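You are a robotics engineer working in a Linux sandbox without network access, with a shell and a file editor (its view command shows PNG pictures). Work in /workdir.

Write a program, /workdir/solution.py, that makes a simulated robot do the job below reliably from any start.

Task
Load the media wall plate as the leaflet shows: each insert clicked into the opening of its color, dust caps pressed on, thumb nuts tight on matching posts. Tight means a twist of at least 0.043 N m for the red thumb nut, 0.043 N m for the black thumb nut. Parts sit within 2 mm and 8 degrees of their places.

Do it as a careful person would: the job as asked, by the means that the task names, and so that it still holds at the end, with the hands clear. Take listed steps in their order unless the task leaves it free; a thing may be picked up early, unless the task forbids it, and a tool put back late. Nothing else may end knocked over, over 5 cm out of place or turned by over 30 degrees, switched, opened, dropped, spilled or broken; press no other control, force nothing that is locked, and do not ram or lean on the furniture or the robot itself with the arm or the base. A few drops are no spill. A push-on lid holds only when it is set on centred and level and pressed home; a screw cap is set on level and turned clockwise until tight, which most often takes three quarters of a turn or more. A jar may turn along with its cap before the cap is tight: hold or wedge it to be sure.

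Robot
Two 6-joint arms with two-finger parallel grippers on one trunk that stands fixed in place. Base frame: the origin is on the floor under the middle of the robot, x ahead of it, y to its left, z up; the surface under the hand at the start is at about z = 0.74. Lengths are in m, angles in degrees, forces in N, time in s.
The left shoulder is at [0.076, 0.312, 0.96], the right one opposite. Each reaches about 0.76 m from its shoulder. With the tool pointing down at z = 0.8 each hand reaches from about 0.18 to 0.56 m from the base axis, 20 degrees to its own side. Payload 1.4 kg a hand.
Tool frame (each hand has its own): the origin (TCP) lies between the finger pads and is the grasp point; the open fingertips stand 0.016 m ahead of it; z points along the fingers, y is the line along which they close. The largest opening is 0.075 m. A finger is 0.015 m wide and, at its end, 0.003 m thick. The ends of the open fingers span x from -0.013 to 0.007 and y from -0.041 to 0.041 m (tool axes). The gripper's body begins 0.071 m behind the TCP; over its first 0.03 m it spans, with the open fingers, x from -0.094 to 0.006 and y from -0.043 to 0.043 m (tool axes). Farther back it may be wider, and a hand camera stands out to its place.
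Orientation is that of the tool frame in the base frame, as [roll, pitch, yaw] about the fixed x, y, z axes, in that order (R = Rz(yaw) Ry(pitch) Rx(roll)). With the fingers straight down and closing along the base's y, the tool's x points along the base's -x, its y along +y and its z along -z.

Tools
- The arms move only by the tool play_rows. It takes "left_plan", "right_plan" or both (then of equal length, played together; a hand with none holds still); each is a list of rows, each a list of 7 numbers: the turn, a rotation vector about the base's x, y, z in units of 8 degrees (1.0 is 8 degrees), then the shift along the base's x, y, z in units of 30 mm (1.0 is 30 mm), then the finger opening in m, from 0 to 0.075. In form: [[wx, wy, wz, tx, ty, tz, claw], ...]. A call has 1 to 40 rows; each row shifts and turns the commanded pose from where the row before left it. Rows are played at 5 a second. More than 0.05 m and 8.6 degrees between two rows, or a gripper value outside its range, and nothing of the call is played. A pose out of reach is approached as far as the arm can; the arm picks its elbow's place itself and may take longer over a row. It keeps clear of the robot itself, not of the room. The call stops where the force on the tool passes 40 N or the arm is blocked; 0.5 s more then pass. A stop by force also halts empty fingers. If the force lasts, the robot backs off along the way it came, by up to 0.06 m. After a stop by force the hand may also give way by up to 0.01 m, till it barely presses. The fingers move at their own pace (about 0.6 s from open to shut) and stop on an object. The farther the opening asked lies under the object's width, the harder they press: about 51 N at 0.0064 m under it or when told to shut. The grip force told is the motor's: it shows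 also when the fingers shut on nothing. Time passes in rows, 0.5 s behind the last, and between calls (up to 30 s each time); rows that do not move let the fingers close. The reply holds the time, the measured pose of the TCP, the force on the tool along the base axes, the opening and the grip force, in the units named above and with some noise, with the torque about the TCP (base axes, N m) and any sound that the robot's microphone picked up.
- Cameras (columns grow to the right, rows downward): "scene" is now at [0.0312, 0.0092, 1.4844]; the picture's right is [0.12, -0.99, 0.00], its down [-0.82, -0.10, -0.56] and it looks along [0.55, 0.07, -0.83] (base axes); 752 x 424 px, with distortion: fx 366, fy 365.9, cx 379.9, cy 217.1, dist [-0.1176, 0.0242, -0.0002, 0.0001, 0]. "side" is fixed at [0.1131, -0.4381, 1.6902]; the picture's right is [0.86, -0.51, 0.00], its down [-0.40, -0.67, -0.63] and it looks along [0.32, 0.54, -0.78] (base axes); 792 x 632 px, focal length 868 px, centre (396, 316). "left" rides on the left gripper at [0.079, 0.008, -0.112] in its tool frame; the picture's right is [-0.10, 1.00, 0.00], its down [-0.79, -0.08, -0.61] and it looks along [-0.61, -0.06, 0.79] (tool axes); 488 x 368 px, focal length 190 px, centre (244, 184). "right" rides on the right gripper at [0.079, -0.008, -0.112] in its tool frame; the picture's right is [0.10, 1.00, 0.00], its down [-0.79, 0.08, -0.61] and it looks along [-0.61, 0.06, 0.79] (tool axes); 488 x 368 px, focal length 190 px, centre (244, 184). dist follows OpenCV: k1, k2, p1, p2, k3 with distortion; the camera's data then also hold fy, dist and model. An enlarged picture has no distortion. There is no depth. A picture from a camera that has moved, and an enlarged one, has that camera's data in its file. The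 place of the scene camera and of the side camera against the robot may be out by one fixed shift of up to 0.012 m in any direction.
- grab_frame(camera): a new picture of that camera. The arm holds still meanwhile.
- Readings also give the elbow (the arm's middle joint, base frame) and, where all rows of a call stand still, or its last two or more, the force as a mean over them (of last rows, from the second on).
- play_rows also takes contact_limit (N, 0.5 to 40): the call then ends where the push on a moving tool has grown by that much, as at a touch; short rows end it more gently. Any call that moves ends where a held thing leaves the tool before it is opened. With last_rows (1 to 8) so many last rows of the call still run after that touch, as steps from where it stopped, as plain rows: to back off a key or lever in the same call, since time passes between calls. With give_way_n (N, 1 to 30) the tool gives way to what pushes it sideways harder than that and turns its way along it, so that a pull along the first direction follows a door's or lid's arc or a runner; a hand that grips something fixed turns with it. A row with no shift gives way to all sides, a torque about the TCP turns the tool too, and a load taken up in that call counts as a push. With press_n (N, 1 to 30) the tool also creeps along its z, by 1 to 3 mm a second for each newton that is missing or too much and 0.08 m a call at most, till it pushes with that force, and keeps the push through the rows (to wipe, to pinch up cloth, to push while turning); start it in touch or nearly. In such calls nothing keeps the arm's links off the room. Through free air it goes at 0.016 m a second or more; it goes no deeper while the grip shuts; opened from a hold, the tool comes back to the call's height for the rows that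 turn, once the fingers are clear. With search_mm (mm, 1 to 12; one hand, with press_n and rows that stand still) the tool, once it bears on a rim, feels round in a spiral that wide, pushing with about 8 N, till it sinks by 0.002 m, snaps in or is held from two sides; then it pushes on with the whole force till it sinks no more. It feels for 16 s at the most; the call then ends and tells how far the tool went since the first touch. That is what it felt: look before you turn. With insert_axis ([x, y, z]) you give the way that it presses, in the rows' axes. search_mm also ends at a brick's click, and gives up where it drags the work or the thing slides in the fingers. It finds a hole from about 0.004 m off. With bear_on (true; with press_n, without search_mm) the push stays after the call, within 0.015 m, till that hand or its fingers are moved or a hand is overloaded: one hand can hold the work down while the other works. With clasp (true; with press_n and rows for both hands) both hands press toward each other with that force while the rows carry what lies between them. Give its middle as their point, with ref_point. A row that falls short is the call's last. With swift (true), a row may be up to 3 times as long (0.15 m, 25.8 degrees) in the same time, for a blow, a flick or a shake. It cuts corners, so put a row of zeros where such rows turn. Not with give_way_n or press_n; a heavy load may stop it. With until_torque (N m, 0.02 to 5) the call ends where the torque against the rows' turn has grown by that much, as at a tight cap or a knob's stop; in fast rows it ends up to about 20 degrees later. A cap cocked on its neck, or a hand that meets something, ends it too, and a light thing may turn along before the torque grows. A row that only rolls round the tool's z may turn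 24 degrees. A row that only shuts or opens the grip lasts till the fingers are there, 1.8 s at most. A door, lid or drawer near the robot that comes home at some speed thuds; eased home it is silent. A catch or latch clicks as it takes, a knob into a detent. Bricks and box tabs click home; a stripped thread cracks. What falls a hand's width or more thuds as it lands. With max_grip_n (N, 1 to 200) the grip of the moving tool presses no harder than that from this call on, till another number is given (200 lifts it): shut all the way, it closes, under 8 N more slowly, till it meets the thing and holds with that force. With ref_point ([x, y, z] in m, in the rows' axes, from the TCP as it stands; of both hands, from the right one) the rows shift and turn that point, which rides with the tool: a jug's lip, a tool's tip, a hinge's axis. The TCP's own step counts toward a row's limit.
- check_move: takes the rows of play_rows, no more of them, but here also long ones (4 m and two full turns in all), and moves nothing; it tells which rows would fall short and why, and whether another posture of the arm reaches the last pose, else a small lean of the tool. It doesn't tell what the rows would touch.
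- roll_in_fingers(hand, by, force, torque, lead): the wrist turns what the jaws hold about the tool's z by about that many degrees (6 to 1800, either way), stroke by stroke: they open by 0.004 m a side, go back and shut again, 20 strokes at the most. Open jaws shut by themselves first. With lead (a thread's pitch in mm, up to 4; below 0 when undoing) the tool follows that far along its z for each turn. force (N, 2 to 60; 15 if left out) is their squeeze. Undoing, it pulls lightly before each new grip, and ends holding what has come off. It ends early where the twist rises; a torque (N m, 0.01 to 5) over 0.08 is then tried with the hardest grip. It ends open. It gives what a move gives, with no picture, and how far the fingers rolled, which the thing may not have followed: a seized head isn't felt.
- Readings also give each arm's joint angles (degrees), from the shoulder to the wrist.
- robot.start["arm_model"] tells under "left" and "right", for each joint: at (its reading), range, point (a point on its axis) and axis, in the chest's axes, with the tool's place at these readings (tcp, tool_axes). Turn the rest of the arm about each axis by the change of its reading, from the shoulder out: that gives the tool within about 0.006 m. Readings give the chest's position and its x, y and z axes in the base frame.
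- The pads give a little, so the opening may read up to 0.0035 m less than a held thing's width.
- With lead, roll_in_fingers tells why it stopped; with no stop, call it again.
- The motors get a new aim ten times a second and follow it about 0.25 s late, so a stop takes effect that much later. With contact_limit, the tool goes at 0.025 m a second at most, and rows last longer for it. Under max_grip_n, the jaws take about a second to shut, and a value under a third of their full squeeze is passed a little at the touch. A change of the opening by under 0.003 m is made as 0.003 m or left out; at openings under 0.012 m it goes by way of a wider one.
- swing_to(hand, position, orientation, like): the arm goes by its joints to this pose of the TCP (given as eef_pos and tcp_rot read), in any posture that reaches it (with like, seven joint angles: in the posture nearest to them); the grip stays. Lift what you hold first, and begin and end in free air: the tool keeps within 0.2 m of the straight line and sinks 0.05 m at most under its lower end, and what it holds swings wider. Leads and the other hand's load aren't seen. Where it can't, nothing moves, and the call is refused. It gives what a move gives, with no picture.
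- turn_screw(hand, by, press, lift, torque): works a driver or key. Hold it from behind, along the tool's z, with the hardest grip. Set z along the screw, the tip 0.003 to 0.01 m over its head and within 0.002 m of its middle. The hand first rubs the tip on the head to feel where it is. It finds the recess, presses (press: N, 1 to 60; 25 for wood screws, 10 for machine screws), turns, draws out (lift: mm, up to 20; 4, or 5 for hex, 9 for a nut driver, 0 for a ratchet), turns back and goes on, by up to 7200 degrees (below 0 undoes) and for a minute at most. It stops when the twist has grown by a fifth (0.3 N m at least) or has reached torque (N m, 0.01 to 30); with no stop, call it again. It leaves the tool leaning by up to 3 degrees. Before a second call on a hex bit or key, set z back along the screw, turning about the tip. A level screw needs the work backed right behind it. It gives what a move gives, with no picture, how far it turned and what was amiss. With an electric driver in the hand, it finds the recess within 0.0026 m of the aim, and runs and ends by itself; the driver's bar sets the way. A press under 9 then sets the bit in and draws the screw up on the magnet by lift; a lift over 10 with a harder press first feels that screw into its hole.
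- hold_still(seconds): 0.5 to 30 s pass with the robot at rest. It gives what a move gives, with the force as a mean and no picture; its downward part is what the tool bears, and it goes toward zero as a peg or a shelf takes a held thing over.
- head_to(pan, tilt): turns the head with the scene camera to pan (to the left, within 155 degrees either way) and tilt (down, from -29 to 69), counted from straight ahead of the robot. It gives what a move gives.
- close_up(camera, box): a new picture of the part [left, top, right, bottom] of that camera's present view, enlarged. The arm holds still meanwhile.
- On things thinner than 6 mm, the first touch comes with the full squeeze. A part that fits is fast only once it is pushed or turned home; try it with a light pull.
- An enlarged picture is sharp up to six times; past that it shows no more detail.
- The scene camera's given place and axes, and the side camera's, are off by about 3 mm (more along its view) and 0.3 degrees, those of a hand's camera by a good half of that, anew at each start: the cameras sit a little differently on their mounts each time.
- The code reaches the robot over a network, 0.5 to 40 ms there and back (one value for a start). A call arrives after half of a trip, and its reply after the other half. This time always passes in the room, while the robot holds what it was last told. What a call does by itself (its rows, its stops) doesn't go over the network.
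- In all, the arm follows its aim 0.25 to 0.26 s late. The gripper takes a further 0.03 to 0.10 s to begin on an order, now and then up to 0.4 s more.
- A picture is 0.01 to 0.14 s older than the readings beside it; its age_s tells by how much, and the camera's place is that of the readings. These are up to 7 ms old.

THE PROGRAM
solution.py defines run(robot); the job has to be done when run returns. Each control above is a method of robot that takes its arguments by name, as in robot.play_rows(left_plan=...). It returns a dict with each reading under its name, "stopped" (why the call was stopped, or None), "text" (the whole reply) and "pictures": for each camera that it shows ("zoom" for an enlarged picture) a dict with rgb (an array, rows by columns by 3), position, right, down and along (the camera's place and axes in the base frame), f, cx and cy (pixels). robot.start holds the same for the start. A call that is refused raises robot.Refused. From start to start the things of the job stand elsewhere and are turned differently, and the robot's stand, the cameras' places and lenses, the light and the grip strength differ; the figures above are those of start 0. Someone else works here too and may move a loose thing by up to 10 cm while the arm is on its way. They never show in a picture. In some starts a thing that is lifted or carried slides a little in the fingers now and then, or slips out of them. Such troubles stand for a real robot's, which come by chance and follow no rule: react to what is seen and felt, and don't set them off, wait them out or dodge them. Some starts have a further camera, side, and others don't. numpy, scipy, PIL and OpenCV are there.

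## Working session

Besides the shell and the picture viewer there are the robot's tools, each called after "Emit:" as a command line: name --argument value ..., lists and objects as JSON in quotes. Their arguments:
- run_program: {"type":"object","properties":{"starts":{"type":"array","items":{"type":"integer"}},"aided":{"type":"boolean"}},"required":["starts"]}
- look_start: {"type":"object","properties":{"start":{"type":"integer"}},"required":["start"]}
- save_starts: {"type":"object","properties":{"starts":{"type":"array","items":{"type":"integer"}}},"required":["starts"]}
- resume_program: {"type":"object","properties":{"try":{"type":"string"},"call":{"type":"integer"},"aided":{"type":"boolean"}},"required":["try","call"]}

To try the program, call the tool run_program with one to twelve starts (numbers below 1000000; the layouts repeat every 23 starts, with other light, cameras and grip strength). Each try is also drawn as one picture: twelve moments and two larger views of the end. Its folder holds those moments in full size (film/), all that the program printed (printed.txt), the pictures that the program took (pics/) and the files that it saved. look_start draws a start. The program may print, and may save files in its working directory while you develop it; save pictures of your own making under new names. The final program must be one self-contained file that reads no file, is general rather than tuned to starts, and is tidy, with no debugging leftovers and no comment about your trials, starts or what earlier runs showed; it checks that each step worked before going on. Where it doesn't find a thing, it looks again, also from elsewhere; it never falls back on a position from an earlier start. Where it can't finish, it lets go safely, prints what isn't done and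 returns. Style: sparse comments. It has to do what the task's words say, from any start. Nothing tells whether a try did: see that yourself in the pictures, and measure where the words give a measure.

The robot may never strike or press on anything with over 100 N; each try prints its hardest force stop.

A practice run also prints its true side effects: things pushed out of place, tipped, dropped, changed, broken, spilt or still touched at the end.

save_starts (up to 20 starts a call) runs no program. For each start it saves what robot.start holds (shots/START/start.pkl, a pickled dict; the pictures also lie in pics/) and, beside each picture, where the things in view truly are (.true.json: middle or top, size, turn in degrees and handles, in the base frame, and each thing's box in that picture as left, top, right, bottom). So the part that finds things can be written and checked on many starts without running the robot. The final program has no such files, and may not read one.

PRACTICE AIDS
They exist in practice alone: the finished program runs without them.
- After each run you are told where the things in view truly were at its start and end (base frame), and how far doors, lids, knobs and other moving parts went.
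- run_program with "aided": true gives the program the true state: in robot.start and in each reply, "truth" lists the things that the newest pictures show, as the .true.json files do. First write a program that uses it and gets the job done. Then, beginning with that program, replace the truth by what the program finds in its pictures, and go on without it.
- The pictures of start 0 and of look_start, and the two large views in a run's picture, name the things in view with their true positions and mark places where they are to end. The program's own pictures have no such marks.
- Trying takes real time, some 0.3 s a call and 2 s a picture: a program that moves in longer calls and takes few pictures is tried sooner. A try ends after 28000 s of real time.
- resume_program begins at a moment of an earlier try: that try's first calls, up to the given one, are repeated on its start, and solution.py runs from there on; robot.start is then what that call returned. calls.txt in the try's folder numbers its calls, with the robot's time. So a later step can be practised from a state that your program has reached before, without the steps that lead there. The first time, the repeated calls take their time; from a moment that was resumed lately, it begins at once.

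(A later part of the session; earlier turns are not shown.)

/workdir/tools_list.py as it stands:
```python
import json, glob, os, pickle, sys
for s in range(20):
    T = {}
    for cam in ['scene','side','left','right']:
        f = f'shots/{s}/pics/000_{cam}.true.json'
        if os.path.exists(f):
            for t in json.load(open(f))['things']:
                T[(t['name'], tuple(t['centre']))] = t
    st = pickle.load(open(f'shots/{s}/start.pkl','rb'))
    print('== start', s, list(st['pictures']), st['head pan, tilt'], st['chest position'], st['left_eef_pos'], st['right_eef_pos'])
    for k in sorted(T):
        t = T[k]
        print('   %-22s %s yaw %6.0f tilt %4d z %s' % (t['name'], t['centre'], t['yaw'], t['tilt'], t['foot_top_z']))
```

```bash
cd /workdir && cat src/d_vision.py dev/plate0.py dev/parts0.py dev/base0.py
```

```text
# ---------------------------------------------------------------- vision


class View:
    """A picture without distortion, with the camera's pose in the frame in which things are fitted."""

    def __init__(self, picture, camera):
        self.rgb, self.camera = picture['rgb'], camera
        self.f, self.centre = picture['f'], np.array([picture['cx'], picture['cy']]) - 0.5
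        self.size = np.array(self.rgb.shape[1::-1])
        soft = cv2.GaussianBlur(np.sqrt(self.rgb.astype(np.float32) + 4), (0, 0), 1.0)
        grey = soft.mean(2, keepdims=True)
        soft = grey + 1.6 * (soft - grey)
        self.gx, self.gy = (cv2.Sobel(soft, cv2.CV_32F, i, 1 - i, ksize=3) / 8 for i in (1, 0))
        self.grain = float(np.median(np.sqrt((self.gx ** 2 + self.gy ** 2).mean(2))))
        self.maps = {}

    def project(self, points):
        p = apply(inv(self.camera), points)
        return self.centre + self.f * p[..., :2] / np.maximum(p[..., 2:], 1e-3)

    def ray(self, uv):
        d = (np.asarray(uv, float) - self.centre) / self.f
        return np.concatenate([d, np.ones_like(d[..., :1])], -1) @ self.camera[:3, :3].T

    def on_level(self, uv, z):
        d = self.ray(uv)
        return self.camera[:3, 3] + d * (z - self.camera[2, 3]) / d[..., 2:]

    def inside(self, uv, border=3):
        return ((uv > border) & (uv < self.size - 1 - border)).all(-1)

    def clear(self, points, others):
        free = np.ones(len(points), bool)
        eye = self.camera[:3, 3]
        if len(points):
            middle = points.mean(0)
            reach, line = np.linalg.norm(points - middle, axis=1).max(), unit(eye - middle)
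            for model, T in others:
                d = apply(T, model.middle) - middle
                if np.linalg.norm(d - max(d @ line, 0) * line) < reach + model.radius:
                    free &= ~model.hides(apply(inv(T), points + 4e-4 * line), apply(inv(T), eye))
        return free

    def outline(self, model, T, others=(), crop=True):
        """The model's edge samples in view: their numbers, pixels and normals."""
        i = model.edges_seen(apply(inv(T), self.camera[:3, 3]))
        points = apply(T, model.at[i])
        uv = self.project(points)
        way = self.project(points + 1e-4 * model.way[i] @ T[:3, :3].T) - uv
        length = np.linalg.norm(way, axis=1)
        depth = apply(inv(self.camera), points)[:, 2]
        keep = (depth > 0.02) & (length * depth > 0.15e-4 * self.f) & self.clear(points, others)
        if crop:
            keep &= self.inside(uv)
        return i[keep], uv[keep], way[keep, ::-1] * [1, -1] / length[keep, None]

    def contrast(self, uv, normal, offsets):
        """How much the picture looks like an edge at these offsets across each sample, from 0 to 1, and the slope."""
        along = normal[:, ::-1] * [1, -1]
        gx = gy = 0
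        for t in (-2, 0, 2):
            at = ((uv + t * along)[:, None] + offsets[None, :, None] * normal[:, None]).astype(np.float32)
            gx = gx + cv2.remap(self.gx, at, None, cv2.INTER_LINEAR) / 3
            gy = gy + cv2.remap(self.gy, at, None, cv2.INTER_LINEAR) / 3
        n = normal[:, None, None]
        across = ((gx * n[..., 0] + gy * n[..., 1]) ** 2).mean(2)
        aside = ((gx * n[..., 1] - gy * n[..., 0]) ** 2).mean(2)
        clean = np.maximum(across - 3 * aside, 0)
        return clean / (clean + (0.07 + 1.5 * self.grain) ** 2 + 3 * aside), np.sqrt(across)

    def crests(self, uv, normal, reach):
        offsets = np.arange(-reach - 1, reach + 2.0)
        worth, slope = self.contrast(uv, normal, offsets)
        a, b, c = slope[:, :-2], slope[:, 1:-1], slope[:, 2:]
        near = cv2.dilate(slope, np.ones((1, 7), np.uint8))[:, 1:-1]
        worth = np.where((b >= a) & (b > c), worth[:, 1:-1] * np.minimum(1, 2.5 * b / (near + 1e-6)) ** 2, 0)
        return offsets[1:-1] + 0.5 * (a - c) / np.minimum(a - 2 * b + c, -1e-6) * (worth > 0), worth

    def agreement(self, model, T, others=(), slack=1.0):
        i, uv, normal = self.outline(model, T, others)
        if len(i) < 12:
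            return 0.0
        place, worth = self.crests(uv, normal, int(2 * slack + 1))
        return float((worth * np.exp(-0.5 * (place / slack) ** 2)).max(1).mean())

    def fit(self, model, T, spread, others=(), reach=8):
        """Pull the model onto the edges. spread is the prior covariance of a turn and a shift in the model's frame."""
        T0, information = T, np.zeros((6, 6))
        prior = np.linalg.inv(spread)
        for width in [w for w in (24, 16, 10, 6, 4) if w <= reach] + [3, 2]:
            i, uv, normal = self.outline(model, T, others)
            if len(i) < 12:
                break
            place, worth = self.crests(uv, normal, width)
            M = inv(self.camera) @ T
            p = apply(M, model.at[i])
            pull = np.c_[normal, -(normal * p[:, :2]).sum(1) / p[:, 2]] * (self.f / p[:, 2:]) @ M[:3, :3]
            J = np.c_[np.cross(model.at[i], pull), pull]
            off = inv(T0) @ T
            off, step = np.r_[rotvec(off[:3, :3]), off[:3, 3]], np.zeros(6)
            for sigma in np.maximum(np.array([0.6, 0.45, 0.35, 0.3]) * width, 0.7):
                w = worth * np.exp(-0.5 * ((place - (J @ step)[:, None]) / sigma) ** 2)
                total = w.sum(1)
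                aim = (w * place).sum(1) / (total + 1e-9)
                weight = total / (total + 0.25) / max(sigma, 1.0) ** 2 * min(1.0, 40 / len(i))
                information = J.T @ (J * weight[:, None])
                step = np.linalg.solve(information + prior, J.T @ (weight * aim) - prior @ off)
            T = T @ twist(step)
        return T, information

    def coarse(self, shrink):
        if shrink not in self.maps:
            layers = []
            for a in np.arange(8) * np.pi / 8:
                across = ((self.gx * np.cos(a) + self.gy * np.sin(a)) ** 2).mean(2)
                aside = ((self.gx * np.sin(a) - self.gy * np.cos(a)) ** 2).mean(2)
                clean = np.maximum(across - 4 * aside, 0).astype(np.float32)
                edge = np.sqrt(clean / (clean + np.float32(0.15 + 2 * self.grain) ** 2))
                edge = cv2.dilate(cv2.blur(edge, (3, 3)), np.ones((shrink | 1,) * 2, np.uint8))
                layers.append(cv2.GaussianBlur(edge, (0, 0), 0.6 * shrink)[::shrink, ::shrink])
            mean = np.mean(layers, axis=0)
            self.maps[shrink] = {k: layer - 0.6 * mean for k, layer in enumerate(layers)}
        return self.maps[shrink]

    def slide(self, layers, terms, reach, shrink):
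        """Sum of layers under a template for every shift of it; terms are (layer, pixel, weight)."""
        r = int(np.ceil(reach / shrink))
        total = np.zeros((2 * r + 1, 2 * r + 1), np.float32)
        for key, uv, weight in terms:
            layer = layers[key]
            u, v = int(round(uv[0] / shrink)) - r, int(round(uv[1] / shrink)) - r
            u0, v0 = max(u, 0), max(v, 0)
            u1, v1 = min(u + 2 * r + 1, layer.shape[1]), min(v + 2 * r + 1, layer.shape[0])
            if u1 > u0 and v1 > v0:
                total[v0 - v:v1 - v, u0 - u:u1 - u] += np.float32(weight) * layer[v0:v1, u0:u1]
        return total, r

    def edge_terms(self, model, T, others, most=120):
        _, uv, normal = self.outline(model, T, others, crop=False)
        pick = np.flatnonzero(self.inside(uv, -20))
        pick = pick[np.linspace(0, len(pick) - 1, min(most, len(pick))).astype(int)]
        bins = np.round(np.arctan2(normal[pick, 1], normal[pick, 0]) * 8 / np.pi).astype(int) % 8
        return [(k, p, 1 / len(pick)) for k, p in zip(bins, uv[pick])]

    def swung(self, T, point, shift):
        """The pose turned about the camera so that the point moves by this shift in the picture."""
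        eye = self.camera[:3, 3]
        a, b = unit(point - eye), unit(self.ray(self.project(point) + shift))
        return pose(None, eye) @ pose(rot(np.cross(a, b), between(a, b)), (0, 0, 0)) @ pose(None, -eye) @ T


def spread_of(turn, shift):
    return np.diag(np.r_[np.radians(np.ones(3) * turn), np.ones(3) * shift / 1000] ** 2)
def plate_model(d):
    holes = [(rectangle(d['hw'], d['hd'], 0, x, y), Z) for x in (-46, 0, 46) for y in (-d['py'], d['py'])]
    labels = [(rectangle(d['lw'], d['ld'], 0, x, y), Z) for x in (-46, 0, 46) for y in (-d['ly'], d['ly'])]
    return Model([box(d['w'], d['d'], -d['t'], 0), box(d['rw'], d['rd'], -d['rb'], -d['t'], y=d['ry']), box(d['rw'], d['rd'], -d['rb'], -d['t'], y=-d['ry']), box(d['bw'], d['bd'], -d['bb'], -d['rb'], edges=False)], holes + labels, step=d.get('step', 0.003), spots=0.05)
PD = dict(hw=15.1, hd=16.7, py=21.04, lw=22.1, ld=9.1, ly=38.57, w=161.8, d=114.2, t=5, rw=188.9, rd=28.6, ry=54.9, rb=34, bw=210, bd=162, bb=40)
def find_plate(view, model, T, reach):
    c = T[:3, 3]; eye = view.camera[:3, 3]; line = unit(c - eye); layers = view.coarse(4)
    found = []
    for a in (-4, 0, 4):
        for s in (0.9, 0.95, 1, 1.05, 1.1):
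            H = pose(rot(line, a) @ T[:3, :3], eye + (c - eye) * s)
            total, r = view.slide(layers, view.edge_terms(model, H, ()), reach, 4)
            v, u = np.unravel_index(total.argmax(), total.shape)
            found.append((total[v, u], view.swung(H, H[:3, 3], (np.array([u, v]) - r) * 4)))
    found.sort(key=lambda f: -f[0])
    best = []
    for _, H in found[:3]:
        H, I = view.fit(model, H, spread_of(5, 20), reach=16)
        H, I = view.fit(model, H, spread_of(5, 20), reach=4)
        best.append((view.agreement(model, H), H, I))
    return max(best, key=lambda b: b[0])
def draw(view, items, scale=1, others=()):
    im = cv2.resize(np.ascontiguousarray(view.rgb[..., ::-1]), None, fx=scale, fy=scale, interpolation=cv2.INTER_CUBIC)
    for model, T, col in items:
        for p in view.outline(model, T, others)[1]:
            cv2.circle(im, tuple(np.round(((p + 0.5) * scale - 0.5) * 8).astype(int)), 5, col, -1, cv2.LINE_AA, 3)
    return im
def cam_of(pic):
    R = np.c_[pic['right'], pic['down'], pic['along']]; u, _, v = np.linalg.svd(R)
    return pose(u @ v, pic['position'])
def keystone(d, paint, h):
    return [box(d['w'], d['d'], 0, h, paint), box(d['nw'], d['nd'], -d['n1'], 0, paint),
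            Solid(rectangle(d['cw'], d['cd'], -d['n2']), rectangle(d['nw'], d['nd'], -d['n1']), paint),
            box(d['tw'], d['td'], d['t0'], d['t1'], paint)]
K = dict(w=17, d=20, nw=14.5, nd=16.1, n1=7, n2=9, cw=12, cd=13.6, tw=8, td=21, t0=1, t1=8)
def post_model(d): return Model(keystone(d, 'red', d['h']) + [rod(d['fd'], -d['f1'], -d['n2'], 'brass'), rod(d['fc'], -d['f2'], -d['f1'], 'brass', d['fd']), rod(d['sd'], d['h'], d['s1'], 'brass'), rod(d['sd'], d['s1'], d['s2'], 'brass', d['sc'])])
POST = dict(K, h=14, fd=11, f1=20, f2=21, fc=9, sd=6, s1=25, s2=26, sc=4)
COAX = dict(K, h=13, fd=9.5, f1=18, f2=19, fc=7.5, sd=9.5, s1=24, s2=25, sc=7.5)
def grey_model(d): return Model(keystone(d, 'grey', d['h']), [(rectangle(d['a'], d['b'], d['h']), Z), (rectangle(d['a2'], d['b2'], d['h']), Z)])
GREY = dict(K, h=24, a=6, b=15, a2=4.5, b2=13.5)
def jack_model(d): return Model(keystone(d, 'blue', d['h']) + [box(d['a'], d['b'], d['h'], d['top'], 'white', x=s * d['x']) for s in (-1, 1)])
JACK = dict(K, h=14, a=3.4, b=17.5, x=5, top=22)
def cap_model(d):
    return Model([box(d['w'], d['d'], d['h0'], d['h'], 'white')] + [box((d['w'] - d['iw']) / 2, d['d'], 0, d['h0'], 'white', x=s * (d['w'] + d['iw']) / 4) for s in (-1, 1)] + [box(d['iw'], (d['d'] - d['id']) / 2, 0, d['h0'], 'white', y=s * (d['d'] + d['id']) / 4) for s in (-1, 1)])
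CAP = dict(w=18, d=23, iw=14, id=19, h0=8.5, h=12)
def nut_model(d): return Model([rod(d['c'], 0, d['z0'], 'red', d['d']), rod(d['d'], d['z0'], d['z1'], 'red'), rod(d['d'], d['z1'], d['z2'], 'red', d['d2'], edges='outline'), rod(d['d2'], d['z2'], d['z3'], 'red', d['d3'], edges='outline')], [(circle(d['hole'], 0), -Z)])
NUT = dict(c=13, d=15.5, z0=1, z1=14, z2=15.3, d2=11, z3=16, d3=4, hole=6.4)
BUILD = dict(post=(post_model, POST), coax=(post_model, COAX), grey=(grey_model, GREY), jack=(jack_model, JACK), cap=(cap_model, CAP), nut=(nut_model, NUT))
def board_model(d):
    return Model([box(d['w'], d['d'], -d['t'], 0), box(d['rw'], d['rd'], 0, d['rh'], y=d['ry'])], [(rectangle(d['hw'], d['hd'], d['rh'], x, d['hy']), Z) for x in (-50, 0, 50)], step=0.003, spots=0.05)
BOARD = dict(w=160, d=120, t=12, rw=150, rd=36, rh=24, ry=32, hw=16.5, hd=18, hy=32)
import pickle
np.set_printoptions(precision=4, suppress=True, linewidth=200)
class Bot:
    def __init__(s, robot):
        s.r = robot; s.last = robot.start; s.log = []
        s.claw = {h: robot.start[h + '_finger_gap'] for h in HANDS}
    def T(s, h):
        return pose(Rotation.from_euler('xyz', s.last[h + '_tcp_rot'], degrees=True).as_matrix(), s.last[h + '_eef_pos'])
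    def call(s, name, tag='', **k):
        r = getattr(s.r, name)(**k)
        if 'left_eef_pos' in r: s.last = r
        s.log.append((name, tag, k, r, {h: s.T(h) for h in HANDS}))
        return r
    def rows(s, A, B, claw, step=0.03, turn=8):
        n = max(1, int(np.ceil(max(np.linalg.norm(B[:3, 3] - A[:3, 3]) / step, angle(B @ inv(A)) / turn))))
        w = np.degrees(rotvec(B[:3, :3] @ A[:3, :3].T)) / 8 / n
        return [list(map(float, [*w, *((B[:3, 3] - A[:3, 3]) / 0.03 / n), claw]))] * n
    def rel(s, h, d, w=(0, 0, 0), n=1, still=0, **k):
        row = list(map(float, [*(np.array(w) / 8 / n), *(np.array(d) / 0.03 / n), s.claw[h]]))
        return s.call('play_rows', **{h + '_plan': [row] * n + [[0.] * 6 + [s.claw[h]]] * still}, **k)
    def go(s, h, T, **k):
        return s.call('play_rows', **{h + '_plan': s.rows(s.T(h), T, s.claw[h])}, **k)
    def swing(s, h, T):
        q = solve_arm(h, T)[0]
        return s.call('swing_to', hand=h, position=T[:3, 3].tolist(), orientation=Rotation.from_matrix(T[:3, :3]).as_euler('xyz', degrees=True).tolist(), like=[float(v) for v in (q[0], q[1], 0, *q[2:])])
    def grip(s, h, c, **k):
        s.claw[h] = c
        return s.rel(h, (0, 0, 0), **k)
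    def project(s, p, pts):
        d = np.asarray(pts, float) - p['position']
        x, y = d @ p['right'] / (d @ p['along']), d @ p['down'] / (d @ p['along'])
        if p.get('dist') is not None:
            k = p['dist']; r2 = x * x + y * y; g = 1 + k[0] * r2 + k[1] * r2 * r2
            x, y = x * g, y * g
        return np.stack([p['cx'] + p['f'] * x, p['cy'] + p.get('fy', p['f']) * y], -1)
    def zoom(s, cam, pic, point, times, tag=''):
        u, v = s.project(pic, point)
        H, W = pic['rgb'].shape[:2]
        w, h = W / times / 2, H / times / 2
        u = np.clip(u, w, W - w); v = np.clip(v, h, H - h)
        return s.call('close_up', tag, camera=cam, box=[int(u - w), int(v - h), int(u + w), int(v + h)])['pictures']['zoom']
    def frame(s, cam, tag=''):
        return s.call('grab_frame', tag, camera=cam)['pictures'][cam]
    def save(s):
        with open('log.pkl', 'wb') as f: pickle.dump(s.log, f)
def grasp_pose(p, yaw, tilt):
    return pose(rot(Z, yaw) @ DOWN @ rot(Y, -tilt), p)
def path_rows(path, claw):
    out = []
    for A, B in zip(path, path[1:]):
        out.append(list(map(float, [*(np.degrees(rotvec(B[:3, :3] @ A[:3, :3].T)) / 8), *((B[:3, 3] - A[:3, 3]) / 0.03), claw])))
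    return out
def fk(h, q): return arm_frames(h, q)[1]
OUT = open('out.txt', 'w')
def say(*a): print(*a, file=OUT, flush=True)
def read_T(r, h):
    return pose(Rotation.from_euler('xyz', r[h + '_tcp_rot'], degrees=True).as_matrix(), r[h + '_eef_pos'])
def handpic(b, h, T=None):
    st = b.r.start; p = st['pictures'][h]
    C = (b.T(h) if T is None else T) @ inv(read_T(st, h)) @ cam_of(p)
    return dict(rgb=p['rgb'], position=C[:3, 3], right=C[:3, 0], down=C[:3, 1], along=C[:3, 2], f=p['f'], cx=p['cx'], cy=p['cy'])
def truth(b, name):
    return [t for t in b.r.start['truth'] if name in t['name']]
class Cal:
    def __init__(s, b, h, T0):
        s.b, s.h, s.T0, s.obs, s.x = b, h, T0, [], np.zeros(12)
        s.mount0 = inv(read_T(b.r.start, h)) @ cam_of(b.r.start['pictures'][h]); s.M = plate_model(PD)
    def mount(s, x=None):
        x = s.x if x is None else x
        return s.mount0 @ twist(np.r_[np.radians(x[6:9]), x[9:12] / 1000])
    def true(s, T): return fk(s.h, solve_arm(s.h, T)[0] + s.x[:6])
    def read(s, T): return fk(s.h, solve_arm(s.h, T)[0] - s.x[:6])
    def tool(s): return s.true(s.b.T(s.h))
    def look(s, point, times, tag=''):
        C = s.tool() @ s.mount(); p = s.b.r.start['pictures'][s.h]
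        pic = dict(rgb=p['rgb'], position=C[:3, 3], right=C[:3, 0], down=C[:3, 1], along=C[:3, 2], f=p['f'], cx=p['cx'], cy=p['cy'])
        z = s.b.zoom(s.h, pic, point, times, tag); s.b.log[-1][4]['cam'] = C; s.b.log[-1][4]['tool'] = s.tool()
        return View(z, C)
    def plate(s):
        v = s.look(s.T0[:3, 3], np.linalg.norm(s.T0[:3, 3] - (s.tool() @ s.mount())[:3, 3]) / 0.115, 'cal')
        sc, T, I = find_plate(v, s.M, s.T0, 100)
        if sc > 0.4: s.obs.append((solve_arm(s.h, s.b.T(s.h))[0], s.T0 @ inv(T) @ v.camera))
        def f(x):
            e = [inv(fk(s.h, q + x[:6]) @ s.mount(x)) @ C for q, C in s.obs]
            return np.r_[np.ravel([np.r_[np.degrees(rotvec(E[:3, :3])) * 4, E[:3, 3] * 1000] for E in e]), x[:6] / 2, x[6:9] / 0.2, x[9:] / 2]
        s.x = least_squares(f, s.x).x
    def swing(s, T):
        s.b.swing(s.h, s.read(T)); s.b.call('hold_still', seconds=0.7)
    def calibrate(s):
        P = s.T0[:3, 3]; sd = side_of(s.h)
        for d, yaw, tilt in (((-0.08, 0.1, 0.16), -70, 10), ((-0.04, 0.05, 0.12), -20, 25), ((-0.08, 0.0, 0.13), 15, 20)):
            s.swing(grasp_pose(P + np.array(d) * [1, sd, 1], yaw * sd, tilt)); s.plate()
        say('cal', s.h, np.round(s.x, 1))
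```

```bash
cd /workdir && cat dev/util.py dev/e5.py dev/e4.py dev/mont.py; python3 tools_list.py | cut -c1-260 | head -70; ls start0/pics shots/0 shots/0/pics
```

```text
exec(open('/workdir/src/a_kin.py').read())
import pickle, glob
np.set_printoptions(precision=4, suppress=True, linewidth=200)
def load(run):
    return pickle.load(open(glob.glob(f'/workdir/runs/{run}*/log.pkl')[0], 'rb'))
def proj(p, pts):
    d = np.asarray(pts, float) - p['position']
    z = d @ p['along']
    return np.stack([p['cx'] + p['f'] * (d @ p['right']) / z, p['cy'] + p.get('fy', p['f']) * (d @ p['down']) / z], -1)
def rectify(p, T, ur, vr, res, grid=10, U=X, V=Y, O=(0, 0, 0)):
    us = np.arange(ur[0], ur[1], res); vs = np.arange(vr[0], vr[1], res)
    P = (us[None, :, None] * U + vs[:, None, None] * V + np.array(O)) / 1000
    uv = proj(p, apply(T, P)).astype(np.float32) - 0.5
    im = cv2.remap(np.ascontiguousarray(p['rgb'][..., ::-1]), uv[..., 0], uv[..., 1], cv2.INTER_CUBIC)
    if grid:
        o = im.copy()
        for u in range(int(np.ceil(ur[0] / grid)) * grid, int(ur[1]), grid):
            x = int(round((u - ur[0]) / res)); cv2.line(o, (x, 0), (x, im.shape[0]), (0, 255, 255) if u else (0, 0, 255), 1)
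        for v in range(int(np.ceil(vr[0] / grid)) * grid, int(vr[1]), grid):
            y = int(round((v - vr[0]) / res)); cv2.line(o, (0, y), (im.shape[1], y), (0, 255, 255) if v else (0, 0, 255), 1)
        im = cv2.addWeighted(im, 0.7, o, 0.3, 0)
        for u in range(int(np.ceil(ur[0] / grid)) * grid, int(ur[1]), grid):
            cv2.putText(im, str(u), (int((u - ur[0]) / res) - 8, 10), 0, 0.33, (0, 255, 0), 1)
        for v in range(int(np.ceil(vr[0] / grid)) * grid, int(vr[1]), grid):
            cv2.putText(im, str(v), (0, int((v - vr[0]) / res) + 4), 0, 0.33, (0, 255, 0), 1)
    return im
def stack(ims, cols):
    H = max(i.shape[0] for i in ims); W = max(i.shape[1] for i in ims)
    ims = [cv2.copyMakeBorder(i, 0, H - i.shape[0] + 2, 0, W - i.shape[1] + 2, cv2.BORDER_CONSTANT) for i in ims]
    while len(ims) % cols: ims.append(np.zeros_like(ims[0]))
    return np.vstack([np.hstack(ims[i:i + cols]) for i in range(0, len(ims), cols)])
for f in ('b_shapes', 'd_vision'): exec(open(f'/workdir/src/{f}.py').read())
exec(open('/workdir/dev/plate0.py').read())
def run(robot):
    b = Bot(robot); h = 'right'; rng = np.random.default_rng(3); data = []
    def Q(): return np.array(b.last[h + '_joint angles'])[[0, 1, 3, 4, 5, 6]]
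    def play(qs, **k):
        r = b.call('play_rows', **{h + '_plan': path_rows([fk(h, q) for q in qs], b.claw[h])}, **k); return r
    try:
        band = np.array([0.4, 1.8, 1.1, 1.1, 1.1, 0.7])
        for pi, T in enumerate([grasp_pose((0.55, -0.02, 0.89), 5, 40), grasp_pose((0.38, -0.2, 0.87), -70, -25)]):
            q0 = solve_arm(h, T)[0]; b.swing(h, T); b.call('hold_still', seconds=1); cmd = q0
            for k in range(60):
                q = Q(); mode = k % 3
                s = np.where(rng.random(6) < 0.5 + 0.25 * np.clip(q0 - q, -1.5, 1.5), 1, -1)
                A = s * band * rng.uniform(0.7, (2.6, 2.0, 1.6)[mode], 6)
                play([cmd, q] + [[q + A], [q + A] * 2, [q + 0.6 * A] + [q + A] * 4][mode] + [q], swift=True)
                data.append(('pulse', pi, mode, q, A, b.log[-2][3], b.last)); cmd = q
        b.grip(h, 0.0)
        T = grasp_pose((0.42, -0.05, 0.80), 20, 35); b.swing(h, T); b.call('hold_still', seconds=1); cmd = T
        for k in range(16):
            d = [0, 0, -0.02] if k < 2 else [0, 0, -0.008] if k < 10 else [0.01, -0.01, 0] if k < 12 else [-0.01, 0.01, 0.01]
            r = b.rel(h, d, n=2, still=4); cmd = shifted(cmd, d)
            data.append(('press', solve_arm(h, cmd)[0], Q(), r)); say(b.T(h)[:3, 3], cmd[:3, 3], r[h + '_ft_force'], r.get(h + '_mean force'), r[h + '_torque'], r['stopped'])
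        b.rel(h, [0, 0, 0.1], n=4)
    finally:
        pickle.dump(data, open('data.pkl', 'wb'))
def run(robot):
    b = Bot(robot); rng = np.random.default_rng(2)
    try:
        t = truth(b, 'holder')[0]; T0 = pose(rot(Z, t['yaw']), (*t['centre'][:2], 0.78))
        for h in HANDS:
            home = b.T(h); c = Cal(b, h, T0); c.calibrate()
            for t in robot.start['truth']:
                n = t['name']
                if 'holder' in n or 'leaflet' in n or (t['centre'][1] > T0[1, 3]) != (h == 'left') or n.startswith('orange'): continue
                P = np.array(t['centre']); cands = []
                for _ in range(30000):
                    p = P + rng.uniform([-0.15, -0.15, 0.0], [0.06, 0.15, 0.12]); p[2] = max(p[2], 0.835)
                    T = grasp_pose(p, rng.uniform(-150, 150), rng.uniform(-35, 40))
                    C = T @ c.mount0; d = apply(inv(C), P); dist = np.linalg.norm(d)
                    lo, hi = (0.2, 0.3) if 'board' in n else (0.1, 0.19)
                    if not lo < dist < hi or d[2] < 0 or abs(d[0] / d[2]) > 0.5 or not -0.65 < d[1] / d[2] < -0.25: continue
                    q, a, m = solve_arm(h, T)
                    if a < 0.01 or m < 8: continue
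                    pts = apply(T, [[-0.095, 0.05, -0.05], [-0.095, -0.05, -0.05], [0.1, 0, -0.12]])
                    if pts[:, 2].min() < 0.83 or pts[:, 0].max() > 0.68: continue
                    cands.append((T, unit(C[:3, 3] - P)))
                    if len(cands) > 60: break
                chosen = []
                for k in range(min(len(cands), 2 if 'board' in n else 3)):
                    chosen.append(max(cands, key=lambda e: min([between(e[1], o[1]) for o in chosen]) if chosen else e[1][2]))
                for T, _ in chosen:
                    try: c.swing(T)
                    except robot.Refused as e: say(e); continue
                    dist = np.linalg.norm((c.tool() @ c.mount())[:3, 3] - P)
                    c.look(P, min(6, dist / (0.11 if 'board' in n else 0.032)), n); b.log[-1][4]['thing'] = t
            b.swing(h, home)
    finally:
        b.save()
import sys, cv2, numpy as np
out, cols, scale = sys.argv[1], int(sys.argv[2]), float(sys.argv[3])
ims = [cv2.imread(f) for f in sys.argv[4:]]
H = max(i.shape[0] for i in ims); W = max(i.shape[1] for i in ims)
def pad(i, name):
    o = np.zeros((H, W, 3), np.uint8); o[:i.shape[0], :i.shape[1]] = i
    o = cv2.resize(o, None, fx=scale, fy=scale, interpolation=cv2.INTER_AREA if scale < 1 else cv2.INTER_CUBIC)
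    cv2.putText(o, name.split('/')[-1][:-4], (2, 11), 0, 0.4, (0, 255, 255), 1)
    return o
ims = [pad(i, n) for i, n in zip(ims, sys.argv[4:])]
while len(ims) % cols: ims.append(np.zeros_like(ims[0]))
cv2.imwrite(out, np.vstack([np.hstack(ims[i:i + cols]) for i in range(0, len(ims), cols)]))
== start 0 ['scene', 'right', 'left', 'side'] [6.8, 56.1] [0.0002, 0.0001, 0.96] [0.2403, 0.4813, 1.0215] [0.2742, -0.4392, 0.9857]
   black speaker post     [0.642, -0.134, 0.748] yaw   -106 tilt   90 z [0.74, 0.757]
   black thumb nut        [0.485, -0.091, 0.76] yaw    163 tilt    0 z [0.752, 0.768]
   blue data jack         [0.568, 0.261, 0.782] yaw    -88 tilt    0 z [0.767, 0.798]
   dust cap               [0.534, 0.362, 0.758] yaw      4 tilt    0 z [0.752, 0.764]
   dust cap               [0.567, 0.219, 0.752] yaw    -10 tilt   36 z [0.74, 0.763]
   grey video coupler     [0.564, 0.361, 0.783] yaw    -88 tilt    0 z [0.767, 0.8]
   jack parts board       [0.534, 0.31, 0.758] yaw    -88 tilt    0 z [0.74, 0.776]
   orange data jack       [0.566, 0.311, 0.782] yaw    -88 tilt    0 z [0.767, 0.798]
   red speaker post       [0.644, -0.179, 0.748] yaw     82 tilt   90 z [0.74, 0.757]
   red thumb nut          [0.438, -0.155, 0.748] yaw     10 tilt  180 z [0.74, 0.756]
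   wall plate holder      [0.55, 0.063, 0.76] yaw    -81 tilt    0 z [0.74, 0.78]
   white coax coupler     [0.532, -0.164, 0.76] yaw     93 tilt   90 z [0.752, 0.769]
== start 1 ['scene', 'right', 'left', 'side'] [18.1, 67.4] [0.0002, -0.0002, 0.96] [0.2682, 0.4605, 0.9652] [0.255, -0.4657, 0.9994]
   black speaker post     [0.572, -0.16, 0.778] yaw    -90 tilt    0 z [0.755, 0.802]
   black thumb nut        [0.51, -0.24, 0.76] yaw    -90 tilt    0 z [0.752, 0.768]
   blue data jack         [0.572, 0.2, 0.782] yaw    -90 tilt    0 z [0.767, 0.798]
   dust cap               [0.49, 0.215, 0.758] yaw     37 tilt    0 z [0.752, 0.764]
   dust cap               [0.604, 0.165, 0.752] yaw   -148 tilt   39 z [0.74, 0.764]
   grey video coupler     [0.572, 0.3, 0.783] yaw    -90 tilt    0 z [0.767, 0.8]
   jack parts board       [0.54, 0.25, 0.758] yaw    -90 tilt    0 z [0.74, 0.776]
   orange data jack       [0.572, 0.25, 0.782] yaw    -90 tilt    0 z [0.767, 0.798]
   red speaker post       [0.439, -0.173, 0.748] yaw    -95 tilt   90 z [0.74, 0.757]
   red thumb nut          [0.526, -0.2, 0.76] yaw   -124 tilt    0 z [0.752, 0.768]
   wall plate holder      [0.551, 0.005, 0.76] yaw    -94 tilt    0 z [0.74, 0.78]
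   white coax coupler     [0.469, -0.2, 0.748] yaw     82 tilt   90 z [0.74, 0.757]
== start 2 ['scene', 'right', 'left', 'side'] [-3.7, 55.7] [-0.0, 0.0002, 0.9601] [0.2588, 0.4706, 0.9647] [0.2691, -0.4582, 0.9926]
   black speaker post     [0.481, -0.182, 0.76] yaw    177 tilt   90 z [0.752, 0.769]
   black thumb nut        [0.519, -0.198, 0.76] yaw   -110 tilt    0 z [0.752, 0.768]
   blue data jack         [0.572, 0.2, 0.782] yaw    -90 tilt    0 z [0.767, 0.798]
   dust cap               [0.487, 0.275, 0.758] yaw    -32 tilt    0 z [0.752, 0.764]
   dust cap               [0.581, 0.345, 0.749] yaw    176 tilt   90 z [0.74, 0.758]
   grey video coupler     [0.572, 0.3, 0.783] yaw    -90 tilt    0 z [0.767, 0.8]
   jack parts board       [0.54, 0.25, 0.758] yaw    -90 tilt    0 z [0.74, 0.776]
   orange data jack       [0.572, 0.25, 0.782] yaw    -90 tilt    0 z [0.767, 0.798]
   post parts board       [0.54, -0.21, 0.758] yaw    -90 tilt    0 z [0.74, 0.776]
   red speaker post       [0.491, -0.116, 0.748] yaw   -155 tilt   90 z [0.74, 0.757]
   red thumb nut          [0.567, -0.341, 0.747] yaw    159 tilt   90 z [0.737, 0.757]
   wall plate holder      [0.549, 0.037, 0.76] yaw    -96 tilt    0 z [0.74, 0.78]
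   white coax coupler     [0.617, -0.237, 0.75] yaw      4 tilt   90 z [0.74, 0.761]
== start 3 ['scene', 'right', 'left', 'side'] [15.4, 51.8] [0.0, 0.0, 0.96] [0.2651, 0.4588, 1.0149] [0.261, -0.4654, 0.9647]
   black speaker post     [0.541, -0.171, 0.76] yaw    -73 tilt   90 z [0.752, 0.769]
   black thumb nut        [0.442, -0.214, 0.748] yaw     95 tilt  180 z [0.74, 0.756]
   blue data jack         [0.585, 0.224, 0.782] yaw    -83 tilt    0 z [0.767, 0.798]
   dust cap               [0.469, 0.349, 0.749] yaw     75 tilt   90 z [0.74, 0.758]
   dust cap               [0.509, 0.166, 0.749] yaw      6 tilt   90 z [0.74, 0.758]
   grey video coupler     [0.572, 0.324, 0.783] yaw    -83 tilt    0 z [0.767, 0.8]
   jack parts board       [0.546, 0.27, 0.758] yaw    -83 tilt    0 z [0.74, 0.776]
   orange data jack       [0.578, 0.274, 0.782] yaw    -83 tilt    0 z [0.767, 0.798]
   post parts board       [0.54, -0.21, 0.758] yaw    -90 tilt    0 z [0.74, 0.776]
   red speaker post       [0.636, -0.143, 0.75] yaw     10 tilt   90 z [0.74, 0.761]
   red thumb nut          [0.523, -0.217, 0.76] yaw   -134 tilt    0 z [0.752, 0.768]
   wall plate holder      [0.552, 0.008, 0.76] yaw    -90 tilt    0 z [0.74, 0.78]
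   white coax coupler     [0.499, -0.111, 0.75] yaw     90 tilt   90 z [0.74, 0.761]
== start 4 ['scene', 'right', 'left', 'side'] [13.1, 49.9] [0.0, 0.0002, 0.96] [0.2861, 0.4258, 0.9646] [0.3172, -0.2362, 0.9678]
   black speaker post     [0.531, -0.269, 0.76] yaw     40 tilt   90 z [0.752, 0.769]
   black thumb nut        [0.51, -0.34, 0.76] yaw    -90 tilt    0 z [0.752, 0.768]
   blue data jack         [0.582, 0.095, 0.782] yaw    -88 tilt    0 z [0.767, 0.798]
   dust cap               [0.499, 0.075, 0.758] yaw   -154 tilt    0 z [0.752, 0.764]
   dust cap               [0.517, 0.208, 0.758] yaw   -139 tilt    0 z [0.752, 0.764]
   grey video coupler     [0.578, 0.195, 0.783] yaw    -88 tilt    0 z [0.767, 0.8]
   jack parts board       [0.548, 0.143, 0.758] yaw    -88 tilt    0 z [0.74, 0.776]
   orange data jack       [0.58, 0.145, 0.782] yaw    -88 tilt    0 z [0.767, 0.798]
   post parts board       [0.54, -0.31, 0.758] yaw    -90 tilt    0 z [0.74, 0.776]
   red speaker post       [0.453, -0.26, 0.748] yaw    -77 tilt   90 z [0.74, 0.757]
   red thumb nut          [0.554, -0.222, 0.748] yaw    -99 tilt    0 z [0.74, 0.756]
   wall plate holder      [0.564, -0.073, 0.76] yaw    -93 tilt    0 z [0.74, 0.78]
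   white coax coupler     [0.631, -0.234, 0.75] yaw     30 tilt   90 z [0.74, 0.761]
== start 5 ['scene', 'right', 'left', 'side'] [-3.4, 56.7] [-0.0001, 0.0002, 0.96] [0.2794, 0.4373, 0.9655] [0.2398, -0.4846, 0.9654]
   black speaker post     [0.526, -0.222, 0.76] yaw    -75 tilt   90 z [0.752, 0.769]
shots/0:
pics
start.pkl

shots/0/pics:
000_left.json
000_left.png
000_left.true.json
000_right.json
000_right.png
000_right.true.json
000_scene.json
000_scene.png
000_scene.true.json
000_side.json
000_side.png
000_side.true.json

start0/pics:
000_left.json
000_left.png
000_right.json
000_right.png
000_scene.json
000_scene.png
000_side.json
000_side.png
```

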